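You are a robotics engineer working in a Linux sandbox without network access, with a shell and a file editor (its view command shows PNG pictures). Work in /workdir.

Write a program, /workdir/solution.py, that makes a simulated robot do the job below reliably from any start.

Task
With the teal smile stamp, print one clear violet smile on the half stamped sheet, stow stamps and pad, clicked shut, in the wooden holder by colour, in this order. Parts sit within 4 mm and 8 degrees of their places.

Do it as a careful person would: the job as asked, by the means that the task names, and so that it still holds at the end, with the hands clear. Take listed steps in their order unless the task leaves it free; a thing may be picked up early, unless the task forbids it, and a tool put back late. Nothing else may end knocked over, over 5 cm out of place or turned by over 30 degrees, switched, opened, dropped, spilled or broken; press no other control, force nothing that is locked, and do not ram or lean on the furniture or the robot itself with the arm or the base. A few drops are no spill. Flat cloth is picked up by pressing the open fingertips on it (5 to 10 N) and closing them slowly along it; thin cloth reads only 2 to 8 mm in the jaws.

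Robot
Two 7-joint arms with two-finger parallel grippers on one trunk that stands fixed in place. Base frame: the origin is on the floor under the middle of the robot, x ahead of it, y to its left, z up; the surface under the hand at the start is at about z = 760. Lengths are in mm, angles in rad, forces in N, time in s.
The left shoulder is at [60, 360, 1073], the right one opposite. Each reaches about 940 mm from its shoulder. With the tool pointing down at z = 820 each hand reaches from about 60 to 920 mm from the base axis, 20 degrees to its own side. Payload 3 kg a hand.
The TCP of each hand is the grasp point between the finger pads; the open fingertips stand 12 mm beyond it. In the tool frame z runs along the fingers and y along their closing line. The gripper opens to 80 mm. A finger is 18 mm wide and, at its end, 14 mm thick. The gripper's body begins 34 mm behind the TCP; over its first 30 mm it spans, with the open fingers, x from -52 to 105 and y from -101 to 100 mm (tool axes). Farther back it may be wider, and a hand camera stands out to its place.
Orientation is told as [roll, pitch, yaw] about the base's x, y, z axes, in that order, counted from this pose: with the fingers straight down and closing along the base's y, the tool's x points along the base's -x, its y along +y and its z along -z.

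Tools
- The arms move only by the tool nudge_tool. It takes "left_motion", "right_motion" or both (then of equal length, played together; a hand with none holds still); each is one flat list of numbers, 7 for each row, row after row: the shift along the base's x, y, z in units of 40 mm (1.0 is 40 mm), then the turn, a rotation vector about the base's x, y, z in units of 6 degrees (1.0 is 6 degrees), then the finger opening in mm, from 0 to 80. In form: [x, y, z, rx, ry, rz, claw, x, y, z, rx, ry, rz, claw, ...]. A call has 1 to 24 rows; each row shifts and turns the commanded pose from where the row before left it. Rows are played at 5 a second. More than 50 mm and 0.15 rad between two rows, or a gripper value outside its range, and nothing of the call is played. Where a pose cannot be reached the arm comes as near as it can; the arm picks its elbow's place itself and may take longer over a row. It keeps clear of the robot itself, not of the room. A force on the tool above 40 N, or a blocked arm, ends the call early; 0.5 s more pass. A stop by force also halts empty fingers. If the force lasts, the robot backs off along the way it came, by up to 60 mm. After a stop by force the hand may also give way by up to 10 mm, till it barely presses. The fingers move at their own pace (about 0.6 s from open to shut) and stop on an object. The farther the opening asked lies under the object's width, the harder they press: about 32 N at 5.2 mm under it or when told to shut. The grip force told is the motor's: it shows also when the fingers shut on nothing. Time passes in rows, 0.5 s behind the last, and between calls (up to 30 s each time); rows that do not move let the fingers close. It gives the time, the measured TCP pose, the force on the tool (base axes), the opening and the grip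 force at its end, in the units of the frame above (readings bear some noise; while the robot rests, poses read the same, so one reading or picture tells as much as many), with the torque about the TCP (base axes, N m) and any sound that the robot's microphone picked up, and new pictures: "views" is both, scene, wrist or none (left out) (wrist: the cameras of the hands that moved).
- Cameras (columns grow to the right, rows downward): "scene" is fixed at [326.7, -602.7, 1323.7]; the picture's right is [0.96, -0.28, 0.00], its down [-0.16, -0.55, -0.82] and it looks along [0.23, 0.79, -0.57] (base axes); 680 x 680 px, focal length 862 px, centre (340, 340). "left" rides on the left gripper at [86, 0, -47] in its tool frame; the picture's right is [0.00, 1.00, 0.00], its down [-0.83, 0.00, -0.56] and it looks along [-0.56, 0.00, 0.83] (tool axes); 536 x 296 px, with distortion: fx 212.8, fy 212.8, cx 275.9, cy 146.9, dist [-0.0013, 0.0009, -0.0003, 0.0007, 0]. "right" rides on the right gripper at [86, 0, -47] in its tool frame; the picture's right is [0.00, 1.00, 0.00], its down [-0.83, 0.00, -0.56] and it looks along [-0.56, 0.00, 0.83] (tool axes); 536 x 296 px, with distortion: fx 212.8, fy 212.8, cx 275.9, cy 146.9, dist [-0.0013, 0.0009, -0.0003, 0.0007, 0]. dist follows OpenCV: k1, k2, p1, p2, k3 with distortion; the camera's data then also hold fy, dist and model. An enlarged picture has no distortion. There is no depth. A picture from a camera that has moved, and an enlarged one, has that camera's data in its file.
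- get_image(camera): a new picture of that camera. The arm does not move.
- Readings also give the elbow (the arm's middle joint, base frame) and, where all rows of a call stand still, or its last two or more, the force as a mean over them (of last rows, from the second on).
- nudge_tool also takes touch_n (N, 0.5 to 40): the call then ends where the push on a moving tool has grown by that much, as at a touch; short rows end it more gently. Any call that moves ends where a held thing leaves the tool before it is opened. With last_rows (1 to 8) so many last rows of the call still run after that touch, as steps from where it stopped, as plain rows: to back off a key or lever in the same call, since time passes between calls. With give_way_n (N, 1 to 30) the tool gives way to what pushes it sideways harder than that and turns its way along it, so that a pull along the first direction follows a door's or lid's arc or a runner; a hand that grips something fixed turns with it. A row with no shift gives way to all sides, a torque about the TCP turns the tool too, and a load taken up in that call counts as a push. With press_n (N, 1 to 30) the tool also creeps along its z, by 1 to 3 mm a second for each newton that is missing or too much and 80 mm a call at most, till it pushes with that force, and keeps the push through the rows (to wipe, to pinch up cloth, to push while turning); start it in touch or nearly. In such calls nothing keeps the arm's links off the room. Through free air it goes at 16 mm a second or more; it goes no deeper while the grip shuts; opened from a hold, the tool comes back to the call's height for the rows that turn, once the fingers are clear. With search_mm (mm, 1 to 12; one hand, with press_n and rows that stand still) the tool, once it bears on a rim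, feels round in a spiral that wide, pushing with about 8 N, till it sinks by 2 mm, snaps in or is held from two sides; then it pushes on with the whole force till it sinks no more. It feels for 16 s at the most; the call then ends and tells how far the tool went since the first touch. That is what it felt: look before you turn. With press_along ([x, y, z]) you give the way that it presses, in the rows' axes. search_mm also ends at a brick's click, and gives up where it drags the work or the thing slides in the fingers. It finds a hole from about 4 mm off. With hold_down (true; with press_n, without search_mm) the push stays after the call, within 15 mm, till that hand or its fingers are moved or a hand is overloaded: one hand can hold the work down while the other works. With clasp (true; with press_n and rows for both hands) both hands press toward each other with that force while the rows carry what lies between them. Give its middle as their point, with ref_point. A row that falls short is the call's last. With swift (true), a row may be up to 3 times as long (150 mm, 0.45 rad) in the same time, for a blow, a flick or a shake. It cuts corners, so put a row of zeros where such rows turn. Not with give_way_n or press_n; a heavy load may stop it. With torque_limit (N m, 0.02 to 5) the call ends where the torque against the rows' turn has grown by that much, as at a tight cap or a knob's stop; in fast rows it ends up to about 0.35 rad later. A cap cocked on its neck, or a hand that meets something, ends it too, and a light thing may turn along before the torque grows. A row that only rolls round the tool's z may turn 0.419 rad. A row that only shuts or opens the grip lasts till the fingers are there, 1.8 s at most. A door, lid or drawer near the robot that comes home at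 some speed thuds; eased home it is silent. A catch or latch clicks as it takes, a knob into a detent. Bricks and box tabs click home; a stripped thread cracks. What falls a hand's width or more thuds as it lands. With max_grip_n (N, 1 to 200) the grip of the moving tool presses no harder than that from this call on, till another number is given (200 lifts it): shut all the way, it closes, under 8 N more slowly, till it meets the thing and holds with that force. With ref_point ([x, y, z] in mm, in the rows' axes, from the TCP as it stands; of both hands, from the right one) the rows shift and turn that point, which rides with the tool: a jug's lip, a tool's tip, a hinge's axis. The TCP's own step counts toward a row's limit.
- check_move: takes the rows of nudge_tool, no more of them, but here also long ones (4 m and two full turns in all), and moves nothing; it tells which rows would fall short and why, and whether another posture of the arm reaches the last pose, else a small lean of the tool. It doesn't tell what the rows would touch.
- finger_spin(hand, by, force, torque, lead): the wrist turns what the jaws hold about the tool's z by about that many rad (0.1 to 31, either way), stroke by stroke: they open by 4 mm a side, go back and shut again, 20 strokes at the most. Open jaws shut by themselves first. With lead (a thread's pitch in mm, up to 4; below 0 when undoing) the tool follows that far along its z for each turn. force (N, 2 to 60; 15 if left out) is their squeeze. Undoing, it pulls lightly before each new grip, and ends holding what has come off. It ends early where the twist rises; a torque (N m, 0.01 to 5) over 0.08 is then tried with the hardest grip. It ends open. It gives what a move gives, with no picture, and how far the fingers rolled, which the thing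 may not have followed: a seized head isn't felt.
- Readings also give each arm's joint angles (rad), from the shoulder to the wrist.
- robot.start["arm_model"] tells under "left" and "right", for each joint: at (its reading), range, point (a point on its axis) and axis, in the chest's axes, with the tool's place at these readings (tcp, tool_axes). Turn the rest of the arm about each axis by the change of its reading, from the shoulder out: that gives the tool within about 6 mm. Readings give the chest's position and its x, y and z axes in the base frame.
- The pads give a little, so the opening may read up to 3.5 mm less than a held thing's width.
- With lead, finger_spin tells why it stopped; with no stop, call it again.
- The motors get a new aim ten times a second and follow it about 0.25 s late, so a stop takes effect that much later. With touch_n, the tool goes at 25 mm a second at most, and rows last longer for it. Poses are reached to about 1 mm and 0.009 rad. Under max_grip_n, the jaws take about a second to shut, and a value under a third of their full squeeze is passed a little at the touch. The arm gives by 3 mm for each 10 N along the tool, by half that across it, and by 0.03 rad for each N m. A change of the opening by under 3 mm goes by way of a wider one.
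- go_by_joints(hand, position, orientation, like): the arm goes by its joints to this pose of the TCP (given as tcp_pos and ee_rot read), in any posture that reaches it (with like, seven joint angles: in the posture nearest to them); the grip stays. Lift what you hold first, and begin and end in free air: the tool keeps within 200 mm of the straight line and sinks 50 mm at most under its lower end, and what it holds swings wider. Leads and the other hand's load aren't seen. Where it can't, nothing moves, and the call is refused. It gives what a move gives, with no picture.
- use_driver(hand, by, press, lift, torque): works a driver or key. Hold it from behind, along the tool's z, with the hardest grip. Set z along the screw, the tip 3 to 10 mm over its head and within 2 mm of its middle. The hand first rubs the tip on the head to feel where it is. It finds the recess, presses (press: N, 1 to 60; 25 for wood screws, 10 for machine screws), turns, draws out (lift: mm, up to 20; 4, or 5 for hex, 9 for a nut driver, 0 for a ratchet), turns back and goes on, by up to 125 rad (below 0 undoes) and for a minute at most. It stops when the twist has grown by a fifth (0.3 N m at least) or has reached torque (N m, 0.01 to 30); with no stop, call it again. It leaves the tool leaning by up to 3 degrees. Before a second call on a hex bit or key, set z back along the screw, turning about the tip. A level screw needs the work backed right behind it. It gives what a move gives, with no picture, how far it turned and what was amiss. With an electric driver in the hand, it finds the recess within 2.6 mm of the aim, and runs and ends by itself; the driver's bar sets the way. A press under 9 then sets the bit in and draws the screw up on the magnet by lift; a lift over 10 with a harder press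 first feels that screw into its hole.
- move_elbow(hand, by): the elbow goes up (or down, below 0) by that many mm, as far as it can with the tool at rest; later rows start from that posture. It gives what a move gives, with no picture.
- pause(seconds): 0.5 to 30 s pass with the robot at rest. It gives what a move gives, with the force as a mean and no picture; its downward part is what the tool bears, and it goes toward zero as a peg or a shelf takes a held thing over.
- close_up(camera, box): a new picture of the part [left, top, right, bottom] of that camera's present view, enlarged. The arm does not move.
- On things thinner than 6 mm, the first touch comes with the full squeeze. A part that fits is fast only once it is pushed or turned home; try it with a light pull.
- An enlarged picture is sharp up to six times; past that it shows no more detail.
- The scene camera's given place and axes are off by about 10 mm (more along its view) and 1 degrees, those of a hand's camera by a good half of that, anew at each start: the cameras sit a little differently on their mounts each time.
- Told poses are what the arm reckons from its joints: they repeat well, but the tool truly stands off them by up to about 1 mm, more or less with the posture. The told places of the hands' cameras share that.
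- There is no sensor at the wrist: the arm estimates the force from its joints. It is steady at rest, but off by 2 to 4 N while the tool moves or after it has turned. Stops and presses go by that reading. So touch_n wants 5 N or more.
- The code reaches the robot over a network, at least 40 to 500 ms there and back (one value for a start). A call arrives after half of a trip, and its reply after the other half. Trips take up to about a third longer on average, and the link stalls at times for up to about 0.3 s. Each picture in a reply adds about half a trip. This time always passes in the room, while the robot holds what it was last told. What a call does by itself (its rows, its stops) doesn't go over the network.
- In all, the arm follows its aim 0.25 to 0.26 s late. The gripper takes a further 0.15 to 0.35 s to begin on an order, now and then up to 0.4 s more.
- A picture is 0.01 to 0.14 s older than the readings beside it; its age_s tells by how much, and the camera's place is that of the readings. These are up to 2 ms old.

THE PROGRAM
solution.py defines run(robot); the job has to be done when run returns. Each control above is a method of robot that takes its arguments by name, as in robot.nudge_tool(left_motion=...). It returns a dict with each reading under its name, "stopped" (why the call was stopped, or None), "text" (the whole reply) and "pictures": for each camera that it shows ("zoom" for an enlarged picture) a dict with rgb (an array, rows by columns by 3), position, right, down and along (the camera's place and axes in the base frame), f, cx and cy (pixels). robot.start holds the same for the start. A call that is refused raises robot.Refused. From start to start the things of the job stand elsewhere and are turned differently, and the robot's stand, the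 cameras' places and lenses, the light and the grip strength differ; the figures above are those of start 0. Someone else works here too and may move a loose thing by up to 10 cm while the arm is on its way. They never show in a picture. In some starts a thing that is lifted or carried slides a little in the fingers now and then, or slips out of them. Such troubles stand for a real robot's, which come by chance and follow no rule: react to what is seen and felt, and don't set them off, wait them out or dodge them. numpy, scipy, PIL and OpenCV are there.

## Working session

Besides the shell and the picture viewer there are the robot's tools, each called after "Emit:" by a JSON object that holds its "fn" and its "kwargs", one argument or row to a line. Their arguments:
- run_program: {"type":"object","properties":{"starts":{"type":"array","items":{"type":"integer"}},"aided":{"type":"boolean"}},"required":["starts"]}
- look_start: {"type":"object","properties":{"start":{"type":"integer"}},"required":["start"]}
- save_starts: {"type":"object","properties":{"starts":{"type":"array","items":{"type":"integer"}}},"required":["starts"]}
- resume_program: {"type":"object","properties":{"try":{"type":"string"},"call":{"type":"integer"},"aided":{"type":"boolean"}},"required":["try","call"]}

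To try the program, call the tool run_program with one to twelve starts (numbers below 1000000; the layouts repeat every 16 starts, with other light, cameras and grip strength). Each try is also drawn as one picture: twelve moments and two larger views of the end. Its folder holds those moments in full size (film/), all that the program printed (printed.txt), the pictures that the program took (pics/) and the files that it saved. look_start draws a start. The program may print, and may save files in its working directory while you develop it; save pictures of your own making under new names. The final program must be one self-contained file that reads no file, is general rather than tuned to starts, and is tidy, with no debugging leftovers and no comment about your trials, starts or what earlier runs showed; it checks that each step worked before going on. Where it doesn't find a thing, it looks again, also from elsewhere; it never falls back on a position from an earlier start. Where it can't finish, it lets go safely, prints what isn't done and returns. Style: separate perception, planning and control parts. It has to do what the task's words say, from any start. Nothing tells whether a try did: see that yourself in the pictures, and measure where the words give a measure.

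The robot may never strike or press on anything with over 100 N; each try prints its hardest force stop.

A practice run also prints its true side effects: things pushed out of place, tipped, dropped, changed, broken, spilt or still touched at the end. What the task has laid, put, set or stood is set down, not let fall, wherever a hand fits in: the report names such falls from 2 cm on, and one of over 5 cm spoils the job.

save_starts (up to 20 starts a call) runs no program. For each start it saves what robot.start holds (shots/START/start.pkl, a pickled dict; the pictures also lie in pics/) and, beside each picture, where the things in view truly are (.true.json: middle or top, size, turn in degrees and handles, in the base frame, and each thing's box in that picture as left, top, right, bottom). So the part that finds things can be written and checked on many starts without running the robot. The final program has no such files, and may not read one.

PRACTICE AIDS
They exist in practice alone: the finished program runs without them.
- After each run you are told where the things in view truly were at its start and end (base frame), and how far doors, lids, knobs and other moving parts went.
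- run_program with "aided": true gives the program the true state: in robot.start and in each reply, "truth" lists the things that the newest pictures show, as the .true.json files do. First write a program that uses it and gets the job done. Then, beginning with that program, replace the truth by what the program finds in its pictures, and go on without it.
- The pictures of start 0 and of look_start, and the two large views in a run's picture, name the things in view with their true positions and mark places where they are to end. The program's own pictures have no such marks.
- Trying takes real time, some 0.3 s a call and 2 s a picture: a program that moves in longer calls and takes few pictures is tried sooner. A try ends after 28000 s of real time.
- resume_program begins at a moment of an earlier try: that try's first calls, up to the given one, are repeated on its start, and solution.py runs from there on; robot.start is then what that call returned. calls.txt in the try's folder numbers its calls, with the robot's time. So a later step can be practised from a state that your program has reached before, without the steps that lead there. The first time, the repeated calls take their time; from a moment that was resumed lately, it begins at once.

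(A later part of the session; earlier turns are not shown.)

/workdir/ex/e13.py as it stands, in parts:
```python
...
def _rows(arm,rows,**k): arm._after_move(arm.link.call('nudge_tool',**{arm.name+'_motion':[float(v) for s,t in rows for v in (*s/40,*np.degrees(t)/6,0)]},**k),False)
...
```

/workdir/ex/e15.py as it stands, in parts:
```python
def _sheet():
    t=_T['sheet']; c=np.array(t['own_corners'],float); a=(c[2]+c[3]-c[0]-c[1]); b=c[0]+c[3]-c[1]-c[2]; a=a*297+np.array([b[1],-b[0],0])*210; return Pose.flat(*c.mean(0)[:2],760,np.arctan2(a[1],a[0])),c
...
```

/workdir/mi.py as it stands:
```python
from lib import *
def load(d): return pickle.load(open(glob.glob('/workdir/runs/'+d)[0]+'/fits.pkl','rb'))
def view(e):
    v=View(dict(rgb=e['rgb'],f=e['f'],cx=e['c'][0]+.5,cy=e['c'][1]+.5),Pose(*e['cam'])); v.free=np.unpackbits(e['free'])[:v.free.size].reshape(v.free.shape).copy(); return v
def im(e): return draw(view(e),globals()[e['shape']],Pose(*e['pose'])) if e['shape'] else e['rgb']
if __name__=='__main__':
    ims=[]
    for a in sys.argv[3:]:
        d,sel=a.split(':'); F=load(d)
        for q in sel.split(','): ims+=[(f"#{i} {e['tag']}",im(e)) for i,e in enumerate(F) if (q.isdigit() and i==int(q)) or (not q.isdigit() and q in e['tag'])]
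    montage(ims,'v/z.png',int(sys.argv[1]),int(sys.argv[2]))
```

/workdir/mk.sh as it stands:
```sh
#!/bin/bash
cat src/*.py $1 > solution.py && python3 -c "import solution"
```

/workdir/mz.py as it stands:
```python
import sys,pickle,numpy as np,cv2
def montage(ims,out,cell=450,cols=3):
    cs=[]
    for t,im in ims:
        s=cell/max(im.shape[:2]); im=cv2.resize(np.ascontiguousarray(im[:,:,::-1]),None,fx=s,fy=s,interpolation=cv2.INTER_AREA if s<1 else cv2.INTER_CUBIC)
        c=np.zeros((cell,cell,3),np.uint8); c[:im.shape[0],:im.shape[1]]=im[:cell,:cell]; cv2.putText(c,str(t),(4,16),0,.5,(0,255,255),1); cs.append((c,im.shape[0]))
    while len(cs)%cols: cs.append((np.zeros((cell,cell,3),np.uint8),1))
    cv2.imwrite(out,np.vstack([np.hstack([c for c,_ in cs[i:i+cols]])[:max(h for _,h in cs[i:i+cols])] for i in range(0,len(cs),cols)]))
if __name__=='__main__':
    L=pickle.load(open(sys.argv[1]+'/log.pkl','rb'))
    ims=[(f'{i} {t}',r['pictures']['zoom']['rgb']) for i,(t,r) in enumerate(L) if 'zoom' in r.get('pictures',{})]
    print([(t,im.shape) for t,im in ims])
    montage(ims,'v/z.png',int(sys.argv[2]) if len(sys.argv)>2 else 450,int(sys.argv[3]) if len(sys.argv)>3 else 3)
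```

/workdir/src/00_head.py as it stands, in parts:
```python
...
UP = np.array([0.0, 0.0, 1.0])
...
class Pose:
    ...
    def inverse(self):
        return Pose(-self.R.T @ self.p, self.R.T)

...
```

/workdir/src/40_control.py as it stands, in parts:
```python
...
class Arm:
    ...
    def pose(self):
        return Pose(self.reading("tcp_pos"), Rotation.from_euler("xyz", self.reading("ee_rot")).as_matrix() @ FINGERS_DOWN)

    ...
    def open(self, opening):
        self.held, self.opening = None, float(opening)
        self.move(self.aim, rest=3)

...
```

View /workdir/start0/pics/000_scene.png

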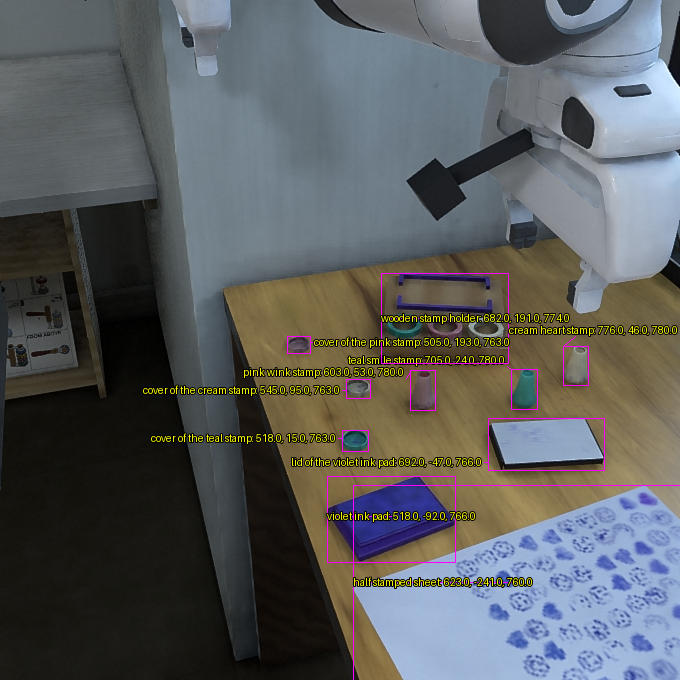

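```bash
cd /workdir && for s in 1 5; do echo "== $s"; awk '/done: stow the cream/{f=1} f' runs/017_start$s/out.txt | cut -c1-210 | head -40; done
```

```text
== 1
240 done: stow the cream stamp
240    grip lid ('right', 15, [0.0, -0.0, 19.0], 3)
247    #58 see lid [799.3, -207.2, 760.0] [-0.0, 0.0, 162.4] d 0.4 sup 0.87 seen 1.00 col 1.00 ([798.0, -207.0, 766.0], -108.0, 0)
260    #60 held lid w 58.8 sup 0.11 0.89 SLID [-0.0, 0.1, -1.0] [0.0, 0.1, -0.0] (0,)
260    #61 see pad [658.6, -232.0, 760.0] [-0.0, -0.0, -167.5] d 0.7 sup 0.80 seen 1.00 col 0.93 ([659.0, -232.0, 766.0], -78.0, 0)
264    #63 held lid w 58.8 sup 0.81 0.81 (0,)
272    touch [0.1, -0.1, 4.1] w 58.8 ([659.0, -235.0, 774.0], -78.0, 0)
274    press 8 [658.8, -233.8, 783.1] [-0.5, -0.8, 4.4] ([658.0, -234.0, 771.0], -78.0, 0)
275    press 14 [659.1, -233.7, 782.1] [-2.5, -2.0, 14.0] ([658.0, -234.0, 770.0], -78.0, 0)
280    #64 see pad [657.8, -231.2, 760.0] [-0.0, -0.0, -167.9] d 1.2 sup 0.75 seen 1.00 col 0.97 ([657.0, -232.0, 766.0], -78.0, 0)
280 shut the pad: the pad stayed on the table
281    #65 held lid w 58.8 sup 0.91 0.91 (0,)
281    #66 see pad [657.2, -231.4, 760.0] [-0.0, -0.0, -167.8] d 1.5 sup 0.81 seen 1.00 col 0.93 ([657.0, -232.0, 766.0], -78.0, 0)
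284    #68 held lid w 58.8 sup 0.77 0.77 (0,)
292    touch [0.1, 0.4, 1.3] w 58.8 ([657.0, -234.0, 771.0], -78.0, 0)
294    press 8 [659.0, -233.0, 782.2] [-0.2, -0.1, 6.5] ([658.0, -234.0, 770.0], -78.0, 1)
296    heard snap
296    press 14 [659.0, -233.0, 782.2] [-1.9, -1.1, 12.8] ([658.0, -234.0, 770.0], -78.0, 1)
298    heard pop
300    #69 see pad [656.9, -230.3, 760.0] [-0.0, -0.0, -167.9] d 1.1 sup 0.67 seen 1.00 col 0.95 ([657.0, -231.0, 766.0], -78.0, 0)
300 shut the pad: the pad stayed on the table
302    #70 held lid w 58.8 sup 0.89 0.89 (0,)
302    #71 see pad [656.6, -230.6, 760.0] [-0.0, -0.0, -167.9] d 1.0 sup 0.78 seen 1.00 col 0.93 ([657.0, -231.0, 766.0], -78.0, 0)
305    #73 held lid w 58.8 sup 0.79 0.79 (0,)
314    touch [1.1, 0.2, 1.6] w 58.8 ([657.0, -233.0, 771.0], -78.0, 0)
315    press 8 [658.6, -232.7, 782.3] [-2.2, -0.7, 7.3] ([658.0, -233.0, 770.0], -78.0, 0)
317    press 14 [659.0, -232.6, 782.0] [-2.9, -0.5, 13.4] ([658.0, -233.0, 770.0], -78.0, 0)
322    #74 see pad [657.0, -230.3, 760.0] [-0.0, -0.0, -168.1] d 0.5 sup 0.78 seen 1.00 col 0.96 ([657.0, -231.0, 766.0], -78.0, 0)
322 shut the pad: the pad stayed on the table
323    #75 held lid w 58.8 sup 0.87 0.87 (0,)
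323    #76 see pad [656.5, -230.2, 760.0] [-0.0, -0.0, -168.0] d 0.4 sup 0.79 seen 1.00 col 0.93 ([657.0, -231.0, 766.0], -78.0, 0)
326    #78 held lid w 58.8 sup 0.72 0.81 (0,)
335    touch [-0.4, -0.4, 3.5] w 58.8 ([656.0, -234.0, 773.0], -78.0, 0)
337    press 8 [657.7, -233.0, 782.2] [-0.4, 1.0, 6.8] ([657.0, -233.0, 770.0], -78.0, 0)
338    press 14 [657.7, -233.0, 782.1] [-2.9, -0.3, 12.7] ([657.0, -233.0, 770.0], -78.0, 0)
343    #79 see pad [655.0, -229.9, 760.0] [-0.0, -0.0, -168.0] d 1.5 sup 0.79 seen 1.00 col 0.95 ([655.0, -231.0, 766.0], -78.0, 0)
343 shut the pad: the pad stayed on the table
343 not done: shut the pad
343 cpu 23
== 5
306 done: stow the cream stamp
306    grip lid ('left', -15, [-0.0, 0.0, 19.0], 3)
317    #107 see lid [762.0, -59.8, 760.0] [-0.0, -0.0, -166.2] d 0.3 sup 0.80 seen 1.00 col 1.00 ([762.0, -59.0, 766.0], -76.0, 0)
317    grip lid ('left', -15, [0.0, 0.0, 19.0], 3)
323    #109 see lid [762.0, -59.8, 760.0] [-0.0, -0.0, -166.1] d 0.0 sup 0.80 seen 1.00 col 1.00 ([762.0, -59.0, 766.0], -76.0, 0)
336    #111 held lid w 58.9 sup 0.25 0.89 SLID [-0.5, 0.2, -0.5] [-0.0, -0.1, 0.1] (0,)
336    #112 see pad [613.6, -74.5, 760.0] [-0.0, 0.0, 147.4] d 1.6 sup 0.91 seen 1.00 col 1.00 ([614.0, -74.0, 766.0], -123.0, 0)
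340    #114 held lid w 58.9 sup 0.84 0.84 (0,)
347    touch [0.2, -0.2, 1.1] w 58.9 ([613.0, -76.0, 771.0], -123.0, 0)
348    press 8 [612.9, -77.3, 782.2] [-0.3, 0.7, 7.7] ([613.0, -77.0, 770.0], -123.0, 0)
350    heard snap
350    press 14 [613.1, -77.5, 781.8] [-2.9, 1.0, 13.1] ([613.0, -77.0, 770.0], -122.0, 1)
352    heard pop
355    #115 see pad [612.9, -74.3, 760.0] [-0.0, 0.0, 147.9] d 0.7 sup 0.95 seen 0.92 col 1.00 ([613.0, -74.0, 766.0], -122.0, 0)
355 shut the pad: the pad stayed on the table
356    #116 held lid w 58.9 sup 0.85 0.85 (0,)
356    #117 see pad [612.6, -74.9, 760.0] [-0.0, 0.0, 147.7] d 1.0 sup 0.99 seen 1.00 col 1.00 ([613.0, -74.0, 766.0], -122.0, 0)
360    #119 held lid w 58.9 sup 0.82 0.82 (0,)
366    touch [0.2, -0.0, 1.1] w 58.9 ([612.0, -76.0, 771.0], -122.0, 0)
368    press 8 [612.1, -77.0, 781.9] [0.3, -0.3, 7.2] ([612.0, -76.0, 770.0], -122.0, 0)
370    heard snap
370    press 14 [612.2, -77.1, 781.8] [-1.6, 0.7, 13.7] ([612.0, -76.0, 770.0], -122.0, 1)
372    heard pop
375    #120 see pad [612.6, -74.5, 760.0] [0.0, 0.0, 147.9] d 0.4 sup 0.99 seen 1.00 col 1.00 ([613.0, -74.0, 766.0], -122.0, 0)
375 shut the pad: the pad stayed on the table
376    #121 held lid w 58.9 sup 0.82 0.82 (0,)
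376    #122 see pad [612.7, -74.2, 760.0] [-0.0, 0.0, 148.0] d 0.6 sup 0.99 seen 1.00 col 1.00 ([613.0, -74.0, 766.0], -122.0, 0)
380    #124 held lid w 58.9 sup 0.83 0.83 (0,)
388    touch [-0.1, -0.2, 1.3] w 58.9 ([612.0, -76.0, 771.0], -122.0, 0)
389    press 8 [612.5, -76.9, 782.3] [0.1, 0.8, 8.0] ([613.0, -76.0, 770.0], -122.0, 0)
391    press 14 [612.6, -77.0, 781.8] [-2.7, 1.4, 13.6] ([613.0, -76.0, 770.0], -122.0, 1)
396    #125 see pad [612.8, -73.7, 760.0] [-0.0, 0.0, 148.2] d 0.5 sup 0.98 seen 1.00 col 1.00 ([613.0, -73.0, 766.0], -122.0, 0)
396 shut the pad: the pad stayed on the table
397    #126 held lid w 58.9 sup 0.74 0.84 (0,)
397    #127 see pad [612.8, -73.7, 760.0] [-0.0, 0.0, 148.2] d 0.5 sup 0.96 seen 1.00 col 1.00 ([613.0, -73.0, 766.0], -122.0, 0)
401    #129 held lid w 58.9 sup 0.74 0.89 SLID [0.0, 0.1, 0.2] [-0.0, -0.1, 0.0] (0,)
410    touch [0.1, -0.4, 3.6] w 58.9 ([612.0, -75.0, 774.0], -122.0, 0)
412    press 8 [612.1, -76.2, 781.9] [1.5, 0.7, 5.3] ([612.0, -75.0, 770.0], -122.0, 0)
413    press 14 [612.6, -76.7, 781.7] [-2.8, 3.2, 13.6] ([613.0, -76.0, 770.0], -122.0, 0)
418    #130 see pad [612.7, -73.2, 760.0] [-0.0, 0.0, 148.2] d 0.6 sup 0.99 seen 1.00 col 1.00 ([613.0, -72.0, 766.0], -122.0, 0)
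```

```bash
cd /workdir && cat lib.py; cat ex/e13.py | head -80; ls runs | tail -20; du -sh runs; df -h . | tail -1
```

```text
import pickle,json,glob,sys,time
for f in sorted(glob.glob('/workdir/src/*.py')): exec(compile(open(f).read(),f,'exec'))
from mz import montage
SHORT={'teal smile stamp':'Ts','pink wink stamp':'Ps','cream heart stamp':'Cs','cover of the teal stamp':'Tc','cover of the pink stamp':'Pc','cover of the cream stamp':'Cc','violet ink pad':'pad','lid of the violet ink pad':'lid','wooden stamp holder':'hold','half stamped sheet':'sheet'}
STARTS=list(range(16))+list(range(100,116))
def truths(s,cam='*'):
    return {SHORT.get(t['name'],t['name']):t for f in glob.glob(f'/workdir/shots/{s}/pics/000_{cam}.true.json') for t in json.load(open(f))['things']}
def start(s): return pickle.load(open(f'/workdir/shots/{s}/start.pkl','rb'))
def tpose(T,k): t=T[k]; return Pose.flat(*t['centre'][:2],760,np.radians(t['yaw']-(90 if k in('pad','lid') else 0)))
def draw(view,shape,pose,im=None,col=(255,0,0),k=1):
    im=cv2.resize(view.rgb,None,fx=k,fy=k,interpolation=2) if im is None else im
    for u in view.trace(shape,pose)[1]: cv2.circle(im,tuple(np.round(((u+.5)*k-.5)*16).astype(int).tolist()),12,col,-1,cv2.LINE_AA,4)
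    return im
def _sheet():
    t=_T['sheet']; c=np.array(t['own_corners'],float); a=(c[2]+c[3]-c[0]-c[1]); b=c[0]+c[3]-c[1]-c[2]; a=a*297+np.array([b[1],-b[0],0])*210; return Pose.flat(*c.mean(0)[:2],760,np.arctan2(a[1],a[0])),c
def _lean(arm): return np.round(np.degrees(np.cross(UP,(arm.pose@arm.grip).R[:,2]))[:2],1).tolist()
def _regrip(arm,z):
    arm.opening=arm.width+7; arm.move(arm.aim,rest=2); arm.move(arm.aim.raised(z-(arm.pose@arm.grip).p[2])); arm.shut(); at=arm.pose@arm.grip; arm.grip=arm.pose.inverse()@Pose.flat(*at.p[:2],z,at.yaw)
def _up(arm): arm.move(arm.aim.raised(30),18,rest=2); arm.aim=arm.pose
def _level(arm,goal):
    shift,twist=np.zeros(3),np.zeros(3)
    for n,h in enumerate([10,6,3,0]+[7,3,0]*4):
        arm.move(Pose(goal.p+h*UP+shift,turn(twist)@goal.R),5); e=turn_between(arm.pose.R,goal.R)
        if h==0 and np.linalg.norm(e[:2])<0.0025: break
        if h!=7: shift+=0.5*(goal.p+h*UP-arm.pose.p); twist+=0.5*e
    return n
def _rows(arm,rows,**k): arm._after_move(arm.link.call('nudge_tool',**{arm.name+'_motion':[float(v) for s,t in rows for v in (*s/40,*np.degrees(t)/6,0)]},**k),False)
def _run(robot):
    plan=PLAN(round(robot.start['left_tcp_pos'][0]))
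    job=Job(robot); w=job.worker; job.things.remove(job.stamps['cream']); job.look_around(); st=job.stamps['teal']; st.grips=[(p*5,g) for p,g in st.grips]; w.check_grip=lambda: True
    v=w.planner.visit; w.planner.visit=lambda a,*k: v(a,*k) if a=='right' else None
    job.spots=np.array([[-100.,0,0]]); R=[]; arm=w.arm; Z=np.zeros(3)
    for i,(x,y,mode,rx,ry) in enumerate(plan):
      try:
        if arm.held is None:
            if _T['teal stamp']['tilt']>5: break
            st.pose=Pose([*_T['teal stamp']['centre'][:2],760]); w.pick(st,[job.ink_site]); tool,_=w.bring(st,job.ink_site); R0=turn((tool@arm.grip).yaw*UP); RT=tool.R; G=arm.grip
        slid=(arm.pose@arm.grip)([0,0,20])[2]-_T['teal stamp']['centre'][2]
        if slid>2: arm.grip=arm.pose.inverse()@(arm.pose@arm.grip).raised(-slid); print('slid',slid)
        t=Pose(np.r_[_T['pad']['centre'][:2],772.]-RT@arm.grip.p,RT); r=unit((t.p-arm.chain.shoulder)*[1,1,0]); way=-UP-.33*r
        arm.move(t.raised(12),45,rest=0); arm.home_in(t.raised(1.2),(4,0))
        arm.grip=Pose(G.p,arm.grip.R); _regrip(arm,772.); _rows(arm,[(2.5*way,Z)]*2+[(Z,Z)]+[(-2.5*way,Z)]*2); arm.move(arm.aim.raised(20),20,rest=0)
        S,c0=_sheet(); t=Pose(S([x,y,0]),turn(np.radians([rx,ry,0]))@R0)@arm.grip.inverse()
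        if np.linalg.norm(S.p-job.sheet.pose.p)>130 or _T['teal stamp']['tilt']>5: break
        arm.move(t.raised(22),45,rest=0); n=_level(arm,t.raised(2)); r=unit((t.p-arm.chain.shoulder)*[1,1,0]); way=-UP-.33*r; pitch=np.radians(.05)*np.cross(UP,r)
        at=arm.pose@arm.grip; a=S.inverse()(at.p)[:2]; gap=at.p[2]-760; L=f"{n} {_lean(arm)} {_T['teal stamp']['tilt']}"
        if mode[0] in 'PQ':
            if mode[0]=='P': way=-UP
            _rows(arm,[(Z,Z)]*4,press_n=mode[1],press_along=unit(way).tolist()); L+=f" > {_lean(arm)} F {arm.reading('ft_force').round().tolist()} d {np.round((arm.pose@arm.grip).p-at.p-gap*way,1).tolist()}"
            _rows(arm,[(-7*way,Z),(20*UP,Z),(Z,Z),(Z,Z)]); arm.aim=arm.pose
        else:
            _,d,k=mode; _rows(arm,[(gap*way,Z)]+[(d/k*way,d/k*pitch)]*k+[(-(d+2)*way,-d*pitch),(20*UP,Z),(Z,Z),(Z,Z)]); arm.aim=arm.pose
        b=_sheet()[0].inverse()(S([*a,0]))[:2]; R.append((a,b,mode))
        print('   dab',*mode,L,*(('MOVED',np.round(b-a,1)) if np.linalg.norm(b-a)>1 else ()))
        if _sheet()[1][:,2].max()>765: print('   stuck',_sheet()[1][:,2].max()); break
      except Trouble as t:
        print(t)
        try: arm.open(60)
        except Trouble: pass
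    w.view_from_above(_sheet()[0]([-110,0,0]),280,np.pi); S=_sheet()[0]
    for y in(-52,52): _keep('smile',arm.close_up(S(grid([-150,-60],[y-55,y+55],[0])),2)); _F[-1].update(R=R,S=(S.p,S.R))
029_start12
029_start8
030_start12
030_start8
031_start1
031_start5
031_start6
032_start1
032_start5
032_start6
032_start9
033_start1
033_start6
033_start9
034_start1
034_start6
034_start9
035_start1
035_start10
035_start6
2.1G	runs
/dev/vda        252G  3.6G   78G   5% /
```

```bash
cd /workdir && for d in 016_start0 017_start2 017_start3 017_start6; do echo "== $d"; awk '/done: stow the cream/{f=1} /done: shut the pad/{f=0} f' runs/$d/out.txt | grep -v "see lid" | cut -c1-170 | grep -v "see pad" | grep -v "held lid w [0-9. ]*sup [0-9. ]*(" | head -24; done; grep -il "lid" runs/0*/printed.txt | head -20; ls runs/017_start1
```

```text
== 016_start0
229 done: stow the cream stamp
229    grip lid ('left', -15, [0.0, 0.0, 19.0], 3)
251    #61 held lid w 59.0 sup 0.70 0.91 SLID [0.2, 0.1, -0.2] [0.0, 0.3, -0.0] (0,)
261    touch [0.4, -0.3, 1.0] w 59.0 ([517.0, -92.0, 771.0], -81.0, 0)
263    press 8 [517.0, -92.3, 782.7] [0.3, -0.1, 8.1] ([517.0, -92.0, 771.0], -81.0, 0)
265    press 14 [517.5, -92.8, 782.3] [-1.9, 2.5, 14.0] ([518.0, -93.0, 770.0], -81.0, 0)
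269 shut the pad: the pad stayed on the table
280    touch [0.2, -0.0, 1.3] w 59.0 ([518.0, -92.0, 771.0], -81.0, 0)
282    heard snap
282    press 8 [517.3, -93.3, 782.6] [1.1, 2.2, 6.8] ([518.0, -93.0, 770.0], -81.0, 0)
284    press 14 [517.4, -93.4, 782.5] [-1.2, 4.5, 15.7] ([518.0, -93.0, 770.0], -81.0, 0)
285    heard pop
288 shut the pad: the pad stayed on the table
299    touch [-0.2, -0.5, 1.3] w 59.0 ([517.0, -94.0, 771.0], -81.0, 0)
301    press 8 [517.3, -94.3, 782.5] [-1.8, 1.4, 7.8] ([518.0, -94.0, 770.0], -81.0, 0)
303    press 14 [517.3, -94.4, 782.4] [-1.9, 3.0, 13.5] ([518.0, -94.0, 770.0], -81.0, 0)
307 shut the pad: the pad stayed on the table
308    #76 held lid w 58.3 sup 0.04 0.69 SLID [-2.0, -0.1, 6.4] [0.1, -0.6, -0.3] (1,)
309    #77 held lid w 58.3 sup 0.68 0.84 SLID [0.0, 0.0, 0.2] [0.1, 0.3, -0.2] (0,)
320    touch [-0.1, -0.5, 0.9] w 58.3 ([517.0, -95.0, 771.0], -80.0, 0)
321    heard snap
321    press 8 [517.4, -95.1, 788.9] [-1.3, 0.6, 7.1] ([517.0, -95.0, 770.0], -80.0, 0)
323    press 14 [517.5, -95.3, 788.8] [-1.4, 2.3, 14.5] ([518.0, -95.0, 770.0], -80.0, 0)
328    #81 NOT pad [508.3, -91.5, 760.0] [-0.0, 0.0, 9.7] d 10.1 sup 0.21 seen 1.00 col 0.00 ([492.0, -5.0, 832.0], 100.0, 1)
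== 017_start2
376 done: stow the cream stamp
376    grip lid ('left', -28, [0.0, -0.0, 19.0], 3)
386    grip lid ('right', -28, [-0.0, 0.0, 19.0], 3)
423    #121 held lid w 59.0 sup 0.33 0.84 SLID [-0.3, 0.1, -0.1] [-0.0, 0.1, 0.0] (0,)
434    touch [-0.4, 0.0, 3.3] w 59.0 ([648.0, -64.0, 773.0], -15.0, 1)
436    heard snap
436    press 8 [649.1, -63.6, 783.1] [-2.6, -0.7, 8.7] ([649.0, -64.0, 770.0], -15.0, 0)
438    press 14 [649.5, -63.5, 783.0] [-1.5, -0.1, 13.1] ([649.0, -64.0, 770.0], -15.0, 0)
443    #125 NOT pad [656.2, -60.8, 760.0] [0.0, -0.0, -100.4] d 9.9 sup 0.05 seen 0.89 col 0.00 ([735.0, -98.0, 832.0], -15.0, 1)
== 017_start3
253 done: stow the cream stamp
253    grip lid ('right', 0, [0.0, 0.0, 17.0], 3)
278    #68 held lid w 58.8 sup 0.19 0.80 SLID [-0.1, 0.1, -0.4] [-0.0, -0.0, -0.1] (0,)
290    touch [-0.2, 0.1, 0.9] w 58.8 ([637.0, -262.0, 771.0], -93.0, 0)
292    press 8 [637.9, -261.8, 780.0] [-2.1, 0.1, 8.9] ([638.0, -262.0, 770.0], -93.0, 0)
294    heard snap
294    press 14 [638.0, -261.8, 779.9] [-4.6, 0.0, 15.4] ([638.0, -262.0, 770.0], -93.0, 1)
296    heard pop
298 shut the pad: the pad stayed on the table
300    #73 held lid w 58.5 sup 0.26 0.86 SLID [-0.1, 0.0, 0.8] [-0.0, -0.2, -0.1] (0,)
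311    touch [0.0, -0.3, 0.9] w 58.5 ([636.0, -261.0, 771.0], -93.0, 0)
313    heard snap
313    press 8 [636.8, -260.7, 780.5] [-2.6, -0.7, 8.8] ([637.0, -261.0, 770.0], -93.0, 0)
315    press 14 [637.1, -260.6, 780.5] [-3.0, -0.9, 14.8] ([637.0, -261.0, 770.0], -93.0, 0)
319    #77 NOT pad [642.3, -255.3, 760.0] [-0.0, 0.0, 179.8] d 7.0 sup 0.01 seen 0.87 col 0.00 ([622.0, -353.0, 832.0], -93.0, 0)
== 017_start6
290 done: stow the cream stamp
290    grip lid ('left', 15, [20.0, 0.0, 19.0], 3)
317    #74 held lid w 58.7 sup 0.58 0.78 SLID [-1.2, 0.1, 1.1] [-0.0, -0.0, -0.0] (0,)
326    touch [0.5, -0.1, 2.5] w 58.7 ([581.0, -59.0, 773.0], -92.0, 1)
327    heard snap
327    press 8 [561.3, -58.8, 782.2] [-0.9, 2.2, 7.9] ([581.0, -60.0, 770.0], -92.0, 0)
329    press 14 [561.6, -59.3, 782.2] [-1.5, 3.1, 13.7] ([582.0, -60.0, 770.0], -92.0, 0)
334    #75 NOT pad [578.5, -62.6, 760.0] [-0.0, -0.0, -176.5] d 7.3 sup 0.01 seen 1.00 col 0.00 ([582.0, -57.0, 873.0], -92.0, 0)
runs/003_start0/printed.txt
runs/005_start0/printed.txt
runs/011_start0/printed.txt
runs/012_start0/printed.txt
runs/017_start4/printed.txt
runs/035_start1/printed.txt
calls.txt
film
film.png
fits.pkl
out.txt
pics
printed.txt
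solution.py
```

```bash
cd /workdir && cat ex/e15.py ex/p.py sm.py; for d in 033_start1 034_start6; do grep dab runs/$d/out.txt | cut -c1-120 | head -12; done
```

```text
def _sheet():
    t=_T['sheet']; c=np.array(t['own_corners'],float); a=(c[2]+c[3]-c[0]-c[1]); b=c[0]+c[3]-c[1]-c[2]; a=a*297+np.array([b[1],-b[0],0])*210; return Pose.flat(*c.mean(0)[:2],760,np.arctan2(a[1],a[0])),c
def _lean(arm): return np.round(np.degrees(np.cross(UP,(arm.pose@arm.grip).R[:,2]))[:2],1).tolist()
def _regrip(arm,z):
    arm.opening=arm.width+7; arm.move(arm.aim,rest=2); arm.move(arm.aim.raised(z-(arm.pose@arm.grip).p[2])); arm.shut(); at=arm.pose@arm.grip; arm.grip=arm.pose.inverse()@Pose.flat(*at.p[:2],z,at.yaw)
def _up(arm): arm.move(arm.aim.raised(30),18,rest=2); arm.aim=arm.pose
def _level(arm,goal):
    shift,twist=np.zeros(3),np.zeros(3)
    for n,h in enumerate([10,6,3,0]+[7,3,0]*4):
        arm.move(Pose(goal.p+h*UP+shift,turn(twist)@goal.R),5); e=turn_between(arm.pose.R,goal.R)
        if h==0 and np.linalg.norm(e[:2])<0.0025: break
        if h!=7: shift+=0.5*(goal.p+h*UP-arm.pose.p); twist+=0.5*e
    return n
def _rows(arm,rows,**k): arm._after_move(arm.link.call('nudge_tool',**{arm.name+'_motion':[float(v) for s,t in rows for v in (*s/40,*np.degrees(t)/6,0)]},**k),False)
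def _run(robot):
    plan=PLAN(round(robot.start['left_tcp_pos'][0]))
    job=Job(robot); w=job.worker; job.things.remove(job.stamps['cream']); job.look_around(); st=job.stamps['teal']; st.grips=st.grips[:2]; w.check_grip=lambda: True
    v=w.planner.visit; w.planner.visit=lambda a,*k: v(a,*k) if a=='right' else None
    job.spots=np.array([[-100.,0,0]]); R=[]; arm=w.arm; Z=np.zeros(3); D=[]
    for i,(x,y,yaw,mode,rx,ry) in enumerate(plan):
      try:
        if arm.held is None:
            if _T['teal stamp']['tilt']>5 or _T['teal stamp']['centre'][2]>783: break
            st.pose=Pose([*_T['teal stamp']['centre'][:2],760]); w.pick(st,[job.print_site]); tool,_=w.bring(st,job.print_site); Y0=(tool@arm.grip).yaw
        slid=(arm.pose@arm.grip)([0,0,20])[2]-_T['teal stamp']['centre'][2]
        if slid>2 or _T['teal stamp']['tilt']>1: print('slid',slid); break
        S,c0=_sheet(); t=Pose(S([x,y,0]),turn(np.radians([rx,ry,0]))@turn((Y0+np.radians(yaw))*UP))@arm.grip.inverse()
        if S.p[0]-job.sheet.pose.p[0]<-50 or S.p[1]-job.sheet.pose.p[1]>50 or np.linalg.norm(S.p-job.sheet.pose.p)>130: break
        arm.move(t.raised(17),45,rest=0); n=_level(arm,t.raised(2)); r=unit((t.p-arm.chain.shoulder)*[1,1,0]); way=-UP-.33*r; pitch=np.radians(.05)*np.cross(UP,r)
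        at=arm.pose@arm.grip; a=S.inverse()(at.p)[:2]; gap=at.p[2]-760; d=dict(a=a,true=S.inverse()(_T['teal stamp']['centre'])[:2],yaw=_T['teal stamp']['yaw']-np.degrees(S.yaw),lean=np.degrees(np.cross(UP,at.R[:,2]))[:2],mode=mode,syaw=S.yaw,tyaw=yaw)
        DO(arm,mode,gap,way,pitch); arm.aim=arm.pose
        d.update(moved=_sheet()[0].inverse()(S([*a,0]))[:2]-a,up=_T['sheet']['top_z']); D.append(d); R.append((a,a,mode))
        for k in range(8):
            if _T['sheet']['top_z']<765: break
            print('   stuck',_T['sheet']['top_z']); FREE(arm,k); arm.picture()
        else: break
      except Trouble as t:
        print(t)
        try: arm.open(60)
        except Trouble: pass
    pickle.dump(D,open('dabs.pkl','wb')); print('dabs',len(D),'moved',sum(np.linalg.norm(d['moved'])>1 for d in D))
    w.view_from_above(_sheet()[0]([-110,0,0]),280,np.pi); S=_sheet()[0]
    for y in(-52,52): _keep('smile',arm.close_up(S(grid([-150,-60],[y-55,y+55],[0])),2)); _F[-1].update(R=R,S=(S.p,S.R))
def PLAN(k):
    g=np.random.default_rng(k); Y=list(range(-60,61,5)); Y=Y[12:]+Y[::-1]+Y+Y[:12:-1]
    return [(g.uniform(-125,-70),g.uniform(-35,35),y,('D',3.5,2),.25*np.cos(2.4*i),.25*np.sin(2.4*i)) for i,y in enumerate(Y)]
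def DO(arm,mode,gap,way,pitch):
    Z=np.zeros(3); _,d,k=mode; _rows(arm,[(gap*way,Z)]+[(d/k*way,d/k*pitch)]*k+[(-(d+2)*way,-d*pitch),(16*UP,Z),(Z,Z),(Z,Z)])
def FREE(arm,k):
    Z=np.zeros(3)
    if k<2: _rows(arm,[(Z,.3*UP),(Z,-.3*UP),(Z,-.3*UP),(Z,.3*UP),(Z,Z)])
    elif k<4: _rows(arm,[(40*UP,Z),(-40*UP,Z),(Z,Z)])
    else: _rows(arm,[(Z,.12*arm.aim.R[:,1])]*3+[(Z,Z)]*2+[(Z,-.12*arm.aim.R[:,1])]*3)
from mi import *
rows=[]
for d in sys.argv[1:]:
    E=[e for e in load(d) if 'R' in e]; S=Pose(*E[0]['S']); k=4.5; xs=np.arange(-62,-150,-1/k); parts=[]
    for e,ys in zip(E,(np.arange(-106,0,1/k),np.arange(0,106,1/k))): v=view(e); parts.append(v.sample(v.rgb,v.project(level_grid(S,xs,ys))))
    a=np.hstack(parts).copy()
    for p,q,f in E[0]['R']: cv2.circle(a,(int((p[1]+106)*k),int((-62-p[0])*k)),2,(255,0,0),-1)
    cv2.putText(a,d,(5,14),0,.5,(255,255,0)); rows.append(a)
cv2.imwrite('v/z.png',np.vstack(rows)[...,::-1])
55    dab P 8 3 [0.0, -0.0] 0 > [0.0, -0.3] F [-2.0, -0.0, 9.0] d [1.6, 0.0, -0.5]
75    dab Q 8 3 [-0.0, 0.0] 0 > [-0.1, -0.2] F [1.0, -2.0, 8.0] d [-0.3, 0.8, -0.4] MOVED [ 1.7 -1.2]
101    dab D 3.5 2 9 [0.1, -0.1] 0 MOVED [ 4.3 -2.8]
124    dab D 7 2 6 [-0.0, 0.1] 0 MOVED [ 2.2 -0.8]
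72    dab P 8 15 [-0.0, 0.2] 0 > [0.0, 0.0] F [-1.0, -2.0, 7.0] d [0.7, 0.3, -0.1] MOVED [-3.9  6.6]
100    dab Q 8 12 [0.1, 0.1] 0 > [-0.0, -0.1] F [1.0, -2.0, 9.0] d [-0.1, -0.4, -0.0] MOVED [-4.1  3.7]
127    dab D 3.5 2 12 [-0.1, 0.1] 0
181    dab P 8 6 [0.1, -0.0] 0 > [0.1, -0.2] F [-0.0, 0.0, 7.0] d [1.5, 0.5, -0.3]
200    dab Q 8 3 [-0.1, -0.1] 0 > [0.0, -0.4] F [0.0, -0.0, 9.0] d [0.7, -0.5, -0.3]
216    dab D 3.5 2 3 [0.0, 0.0] 0
265    dab P 8 3 [0.0, 0.0] 0 > [0.1, -0.1] F [1.0, 1.0, 8.0] d [1.0, 0.4, -0.3]
283    dab Q 8 3 [0.0, 0.0] 0 > [-0.0, -0.2] F [-0.0, -2.0, 9.0] d [-0.3, -0.0, -0.1]
299    dab D 3.5 2 3 [-0.1, 0.0] 0 MOVED [ 0.8 -1.5]
363    dab P 8 15 [0.5, -0.2] 1 > [0.4, -0.3] F [-3.0, -2.0, 8.0] d [1.0, 0.4, -0.1]
390    dab Q 8 12 [-0.0, -0.1] 0 > [0.3, -0.1] F [1.0, -2.0, 9.0] d [0.5, -0.4, 0.0]
408    dab D 3.5 2 3 [0.1, -0.1] 0
```

```bash
cd /workdir && python3 - <<'E'
s=open('ex/e13.py').read()
s=s.replace("_rows(arm,[(gap*way,Z)]+[(d/k*way,d/k*pitch)]*k+","_rows(arm,[(gap*way,Z),(d*way,d*pitch)]+[(Z,Z)]*k+")
s=s.replace("[10,6,3,0]+[7,3,0]*4","[10,6,3,0]+[7,3,0]*1").replace("0.0025","0.004")
open('ex/e16.py','w').write(s)
E
cat > ex/p.py <<'E'
def PLAN(k):
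    return [(x,y,('D',d,1),0,0) for x in (-80,-105,-130) for y,d in zip((-64,-32,0,32,64),(0,.5,1,1.5,2))]
E
./mk.sh "ex/dbg.py ex/e16.py ex/p.py"
```

```text
(no output)
```

Emit:
{"fn": "run_program", "kwargs": {
  "starts": [1,6],
  "aided": true
}}

```text
start 1: the program ran to its end; ended at 331 s after 258 calls; force stops 0; side effects: teal stamp is still touched; picture: runs/036_start1/film.png
truly, at the start (base frame, mm): teal smile stamp middle [789.0, -122.0, 780.0], turned -82.0 degrees; half stamped sheet middle [723.0, -391.0, 760.0], its own corners [[563.0, -305.0, 760.0], [589.0, -514.0, 760.0], [884.0, -477.0, 760.0], [858.0, -269.0, 761.0]], 100% lying open; wooden stamp holder middle [762.0, 31.0, 774.0], turned -88.0 degrees; violet ink pad middle [658.0, -233.0, 766.0], turned -78.0 degrees; cover of the teal stamp middle [657.0, -111.0, 763.0], turned -172.0 degrees; cover of the pink stamp middle [630.0, -20.0, 763.0], turned 22.0 degrees; cover of the cream stamp middle [596.0, -127.0, 763.0], turned 77.0 degrees; lid of the violet ink pad middle [798.0, -207.0, 766.0], turned -108.0 degrees; pink wink stamp middle [705.0, -128.0, 780.0], turned 40.0 degrees; cream heart stamp middle [889.0, -113.0, 780.0], turned 9.0 degrees
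truly, at the end (base frame, mm): teal smile stamp middle [593.0, -405.0, 954.0], turned 47.0 degrees; half stamped sheet middle [721.0, -392.0, 760.0], its own corners [[560.0, -307.0, 760.0], [587.0, -515.0, 760.0], [882.0, -476.0, 760.0], [854.0, -268.0, 761.0]], 100% lying open; wooden stamp holder middle [762.0, 31.0, 774.0], turned -88.0 degrees; violet ink pad middle [657.0, -233.0, 766.0], turned -78.0 degrees; cover of the teal stamp middle [657.0, -111.0, 763.0], turned -172.0 degrees; cover of the pink stamp middle [630.0, -20.0, 763.0], turned 22.0 degrees; cover of the cream stamp middle [596.0, -127.0, 763.0], turned 77.0 degrees; lid of the violet ink pad middle [798.0, -207.0, 766.0], turned -108.0 degrees; pink wink stamp middle [705.0, -128.0, 780.0], turned 40.0 degrees; cream heart stamp middle [889.0, -113.0, 780.0], turned 9.0 degrees
330 cpu 4

start 6: the program ran to its end; ended at 356 s after 254 calls; force stops 0; side effects: teal stamp is still touched; picture: runs/036_start6/film.png
truly, at the start (base frame, mm): teal smile stamp middle [732.0, 11.0, 780.0], turned -92.0 degrees; half stamped sheet middle [673.0, -241.0, 760.0], its own corners [[513.0, -155.0, 760.0], [539.0, -364.0, 760.0], [834.0, -327.0, 760.0], [808.0, -119.0, 761.0]], 100% lying open; wooden stamp holder middle [763.0, 157.0, 774.0], turned -47.0 degrees; violet ink pad middle [583.0, -57.0, 766.0], turned -92.0 degrees; cover of the teal stamp middle [568.0, 40.0, 763.0], turned -104.0 degrees; cover of the pink stamp middle [586.0, 256.0, 763.0], turned 118.0 degrees; cover of the cream stamp middle [595.0, 121.0, 763.0], turned -109.0 degrees; lid of the violet ink pad middle [786.0, -68.0, 766.0], turned -105.0 degrees; pink wink stamp middle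 [669.0, 25.0, 780.0], turned -5.0 degrees; cream heart stamp middle [828.0, 12.0, 780.0], turned 94.0 degrees
truly, at the end (base frame, mm): teal smile stamp middle [527.0, -240.0, 956.0], turned 55.0 degrees; half stamped sheet middle [655.0, -232.0, 760.0], its own corners [[497.0, -141.0, 760.0], [517.0, -350.0, 760.0], [812.0, -323.0, 760.0], [793.0, -114.0, 761.0]], 100% lying open; wooden stamp holder middle [763.0, 157.0, 774.0], turned -47.0 degrees; violet ink pad middle [582.0, -57.0, 766.0], turned -92.0 degrees; cover of the teal stamp middle [568.0, 40.0, 763.0], turned -104.0 degrees; cover of the pink stamp middle [586.0, 256.0, 763.0], turned 118.0 degrees; cover of the cream stamp middle [595.0, 121.0, 763.0], turned -109.0 degrees; lid of the violet ink pad middle [786.0, -68.0, 766.0], turned -105.0 degrees; pink wink stamp middle [669.0, 25.0, 780.0], turned -5.0 degrees; cream heart stamp middle [828.0, 12.0, 780.0], turned 94.0 degrees
356 cpu 4
```

```bash
cd /workdir; for d in 036_start1 036_start6; do grep -E "dab|stuck|slid" runs/$d/out.txt | cut -c1-120 | grep -n -E "MOVED|stuck|slid"; done; python3 sm.py 036_start1 036_start6
```

```text
8:187    dab D 1 1 3 [0.1, -0.0] 0 MOVED [2.6 1.9]
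9:205    dab D 1.5 1 3 [-0.0, -0.0] 0 MOVED [5.6 2.8]
12:268    dab D 0.5 1 6 [-0.3, -0.1] 0 MOVED [-0.5 -1.8]
13:286    dab D 1 1 3 [0.0, -0.0] 0 MOVED [-3.9 -2.8]
1:58    dab D 0 1 3 [-0.0, -0.0] 0 MOVED [ 1.  -1.2]
4:118    dab D 1.5 1 3 [0.0, -0.0] 0 MOVED [ 5.5 -5. ]
5:140    dab D 2 1 3 [0.0, -0.0] 0 MOVED [-0.9  1.1]
10:243    dab D 2 1 3 [-0.0, 0.2] 1 MOVED [12.1 -8.2]
```

View /workdir/v/z.png

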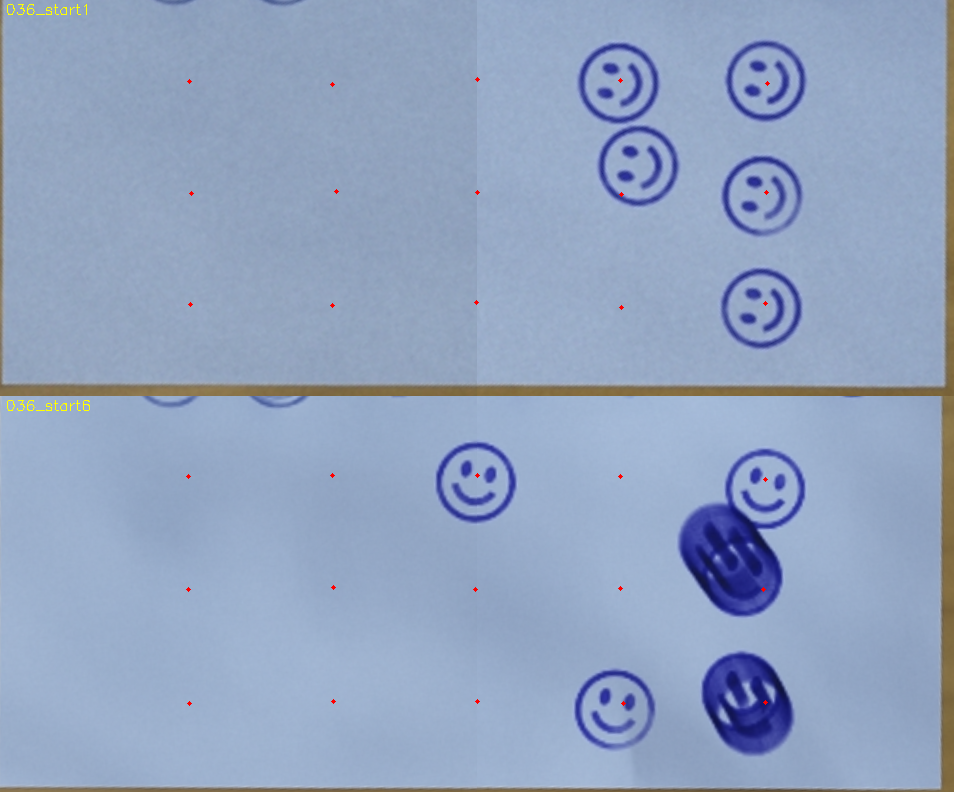

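```bash
cd /workdir && python3 - <<'E'
s=open('ex/e16.py').read()
a=s.index("            _,d,k=mode;"); b=s.index("        b=_sheet()[0]")
s=s[:a]+'''            _,d,k,e=mode; mv=lambda: np.round(_sheet()[0].inverse()(S([*a,0]))[:2]-a).astype(int).tolist()
            _rows(arm,[(gap*way,Z),(d*way,d*pitch)]); L+=f" z{(arm.pose@arm.grip).p[2]-760:.1f} {mv()}"
            for _ in range(k): _rows(arm,[(Z,Z)]*3); L+=f"{mv()}"
            _rows(arm,[(e*way,e*pitch),(-(d+e+2)*way,-(d+e)*pitch),(20*UP,Z),(Z,Z),(Z,Z)]); arm.aim=arm.pose; L=(L+f" > {mv()}").replace(', ',',')
'''+s[b:]
s=s.replace(",*(('MOVED',np.round(b-a,1)) if np.linalg.norm(b-a)>1 else ())","")
open('ex/e17.py','w').write(s)
E
cat > ex/p.py <<'E'
def PLAN(k):
    P=[(x,y) for x in (-80,-105,-130) for y in (-64,-32,0,32,64)]
    return [(x,y,('D',.8,4,2.5),.5*(i%3>0)*np.cos(2.4*i),.5*(i%3>0)*np.sin(2.4*i)) for i,(x,y) in enumerate(P)]
E
./mk.sh "ex/dbg.py ex/e17.py ex/p.py"
```

```text
(no output)
```

Emit:
{"fn": "run_program", "kwargs": {
  "starts": [1,6],
  "aided": true
}}

```text
start 1: the program ran to its end; ended at 420 s after 336 calls; force stops 0; side effects: teal stamp is still touched; picture: runs/037_start1/film.png
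truly, at the start (base frame, mm): teal smile stamp middle [789.0, -122.0, 780.0], turned -82.0 degrees; half stamped sheet middle [723.0, -391.0, 760.0], its own corners [[563.0, -305.0, 760.0], [589.0, -514.0, 760.0], [884.0, -477.0, 760.0], [858.0, -269.0, 761.0]], 100% lying open; wooden stamp holder middle [762.0, 31.0, 774.0], turned -88.0 degrees; violet ink pad middle [658.0, -233.0, 766.0], turned -78.0 degrees; cover of the teal stamp middle [657.0, -111.0, 763.0], turned -172.0 degrees; cover of the pink stamp middle [630.0, -20.0, 763.0], turned 22.0 degrees; cover of the cream stamp middle [596.0, -127.0, 763.0], turned 77.0 degrees; lid of the violet ink pad middle [798.0, -207.0, 766.0], turned -108.0 degrees; pink wink stamp middle [705.0, -128.0, 780.0], turned 40.0 degrees; cream heart stamp middle [889.0, -113.0, 780.0], turned 9.0 degrees
truly, at the end (base frame, mm): teal smile stamp middle [580.0, -431.0, 955.0], turned 47.0 degrees; half stamped sheet middle [705.0, -410.0, 760.0], its own corners [[539.0, -336.0, 760.0], [580.0, -542.0, 760.0], [871.0, -484.0, 760.0], [830.0, -278.0, 761.0]], 100% lying open; wooden stamp holder middle [762.0, 31.0, 774.0], turned -88.0 degrees; violet ink pad middle [658.0, -232.0, 766.0], turned -79.0 degrees; cover of the teal stamp middle [657.0, -111.0, 763.0], turned -172.0 degrees; cover of the pink stamp middle [630.0, -20.0, 763.0], turned 22.0 degrees; cover of the cream stamp middle [596.0, -127.0, 763.0], turned 77.0 degrees; lid of the violet ink pad middle [798.0, -207.0, 766.0], turned -108.0 degrees; pink wink stamp middle [705.0, -128.0, 780.0], turned 40.0 degrees; cream heart stamp middle [889.0, -113.0, 780.0], turned 9.0 degrees
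419 cpu 4

start 6: the program ran to its end; ended at 409 s after 306 calls; force stops 0; side effects: stamped sheet was pushed out of place; teal stamp is still touched; picture: runs/037_start6/film.png
truly, at the start (base frame, mm): teal smile stamp middle [732.0, 11.0, 780.0], turned -92.0 degrees; half stamped sheet middle [673.0, -241.0, 760.0], its own corners [[513.0, -155.0, 760.0], [539.0, -364.0, 760.0], [834.0, -327.0, 760.0], [808.0, -119.0, 761.0]], 100% lying open; wooden stamp holder middle [763.0, 157.0, 774.0], turned -47.0 degrees; violet ink pad middle [583.0, -57.0, 766.0], turned -92.0 degrees; cover of the teal stamp middle [568.0, 40.0, 763.0], turned -104.0 degrees; cover of the pink stamp middle [586.0, 256.0, 763.0], turned 118.0 degrees; cover of the cream stamp middle [595.0, 121.0, 763.0], turned -109.0 degrees; lid of the violet ink pad middle [786.0, -68.0, 766.0], turned -105.0 degrees; pink wink stamp middle [669.0, 25.0, 780.0], turned -5.0 degrees; cream heart stamp middle [828.0, 12.0, 780.0], turned 94.0 degrees
truly, at the end (base frame, mm): teal smile stamp middle [579.0, -278.0, 956.0], turned 56.0 degrees; half stamped sheet middle [663.0, -270.0, 825.0], its own corners [[512.0, -217.0, 902.0], [663.0, -340.0, 980.0], [823.0, -311.0, 762.0], [713.0, -132.0, 761.0]], 58% lying open; wooden stamp holder middle [763.0, 157.0, 774.0], turned -47.0 degrees; violet ink pad middle [582.0, -57.0, 766.0], turned -92.0 degrees; cover of the teal stamp middle [568.0, 40.0, 763.0], turned -104.0 degrees; cover of the pink stamp middle [586.0, 256.0, 763.0], turned 118.0 degrees; cover of the cream stamp middle [595.0, 121.0, 763.0], turned -109.0 degrees; lid of the violet ink pad middle [786.0, -68.0, 766.0], turned -105.0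 degrees; pink wink stamp middle [669.0, 25.0, 780.0], turned -5.0 degrees; cream heart stamp middle [828.0, 12.0, 780.0], turned 94.0 degrees
408 cpu 4
```

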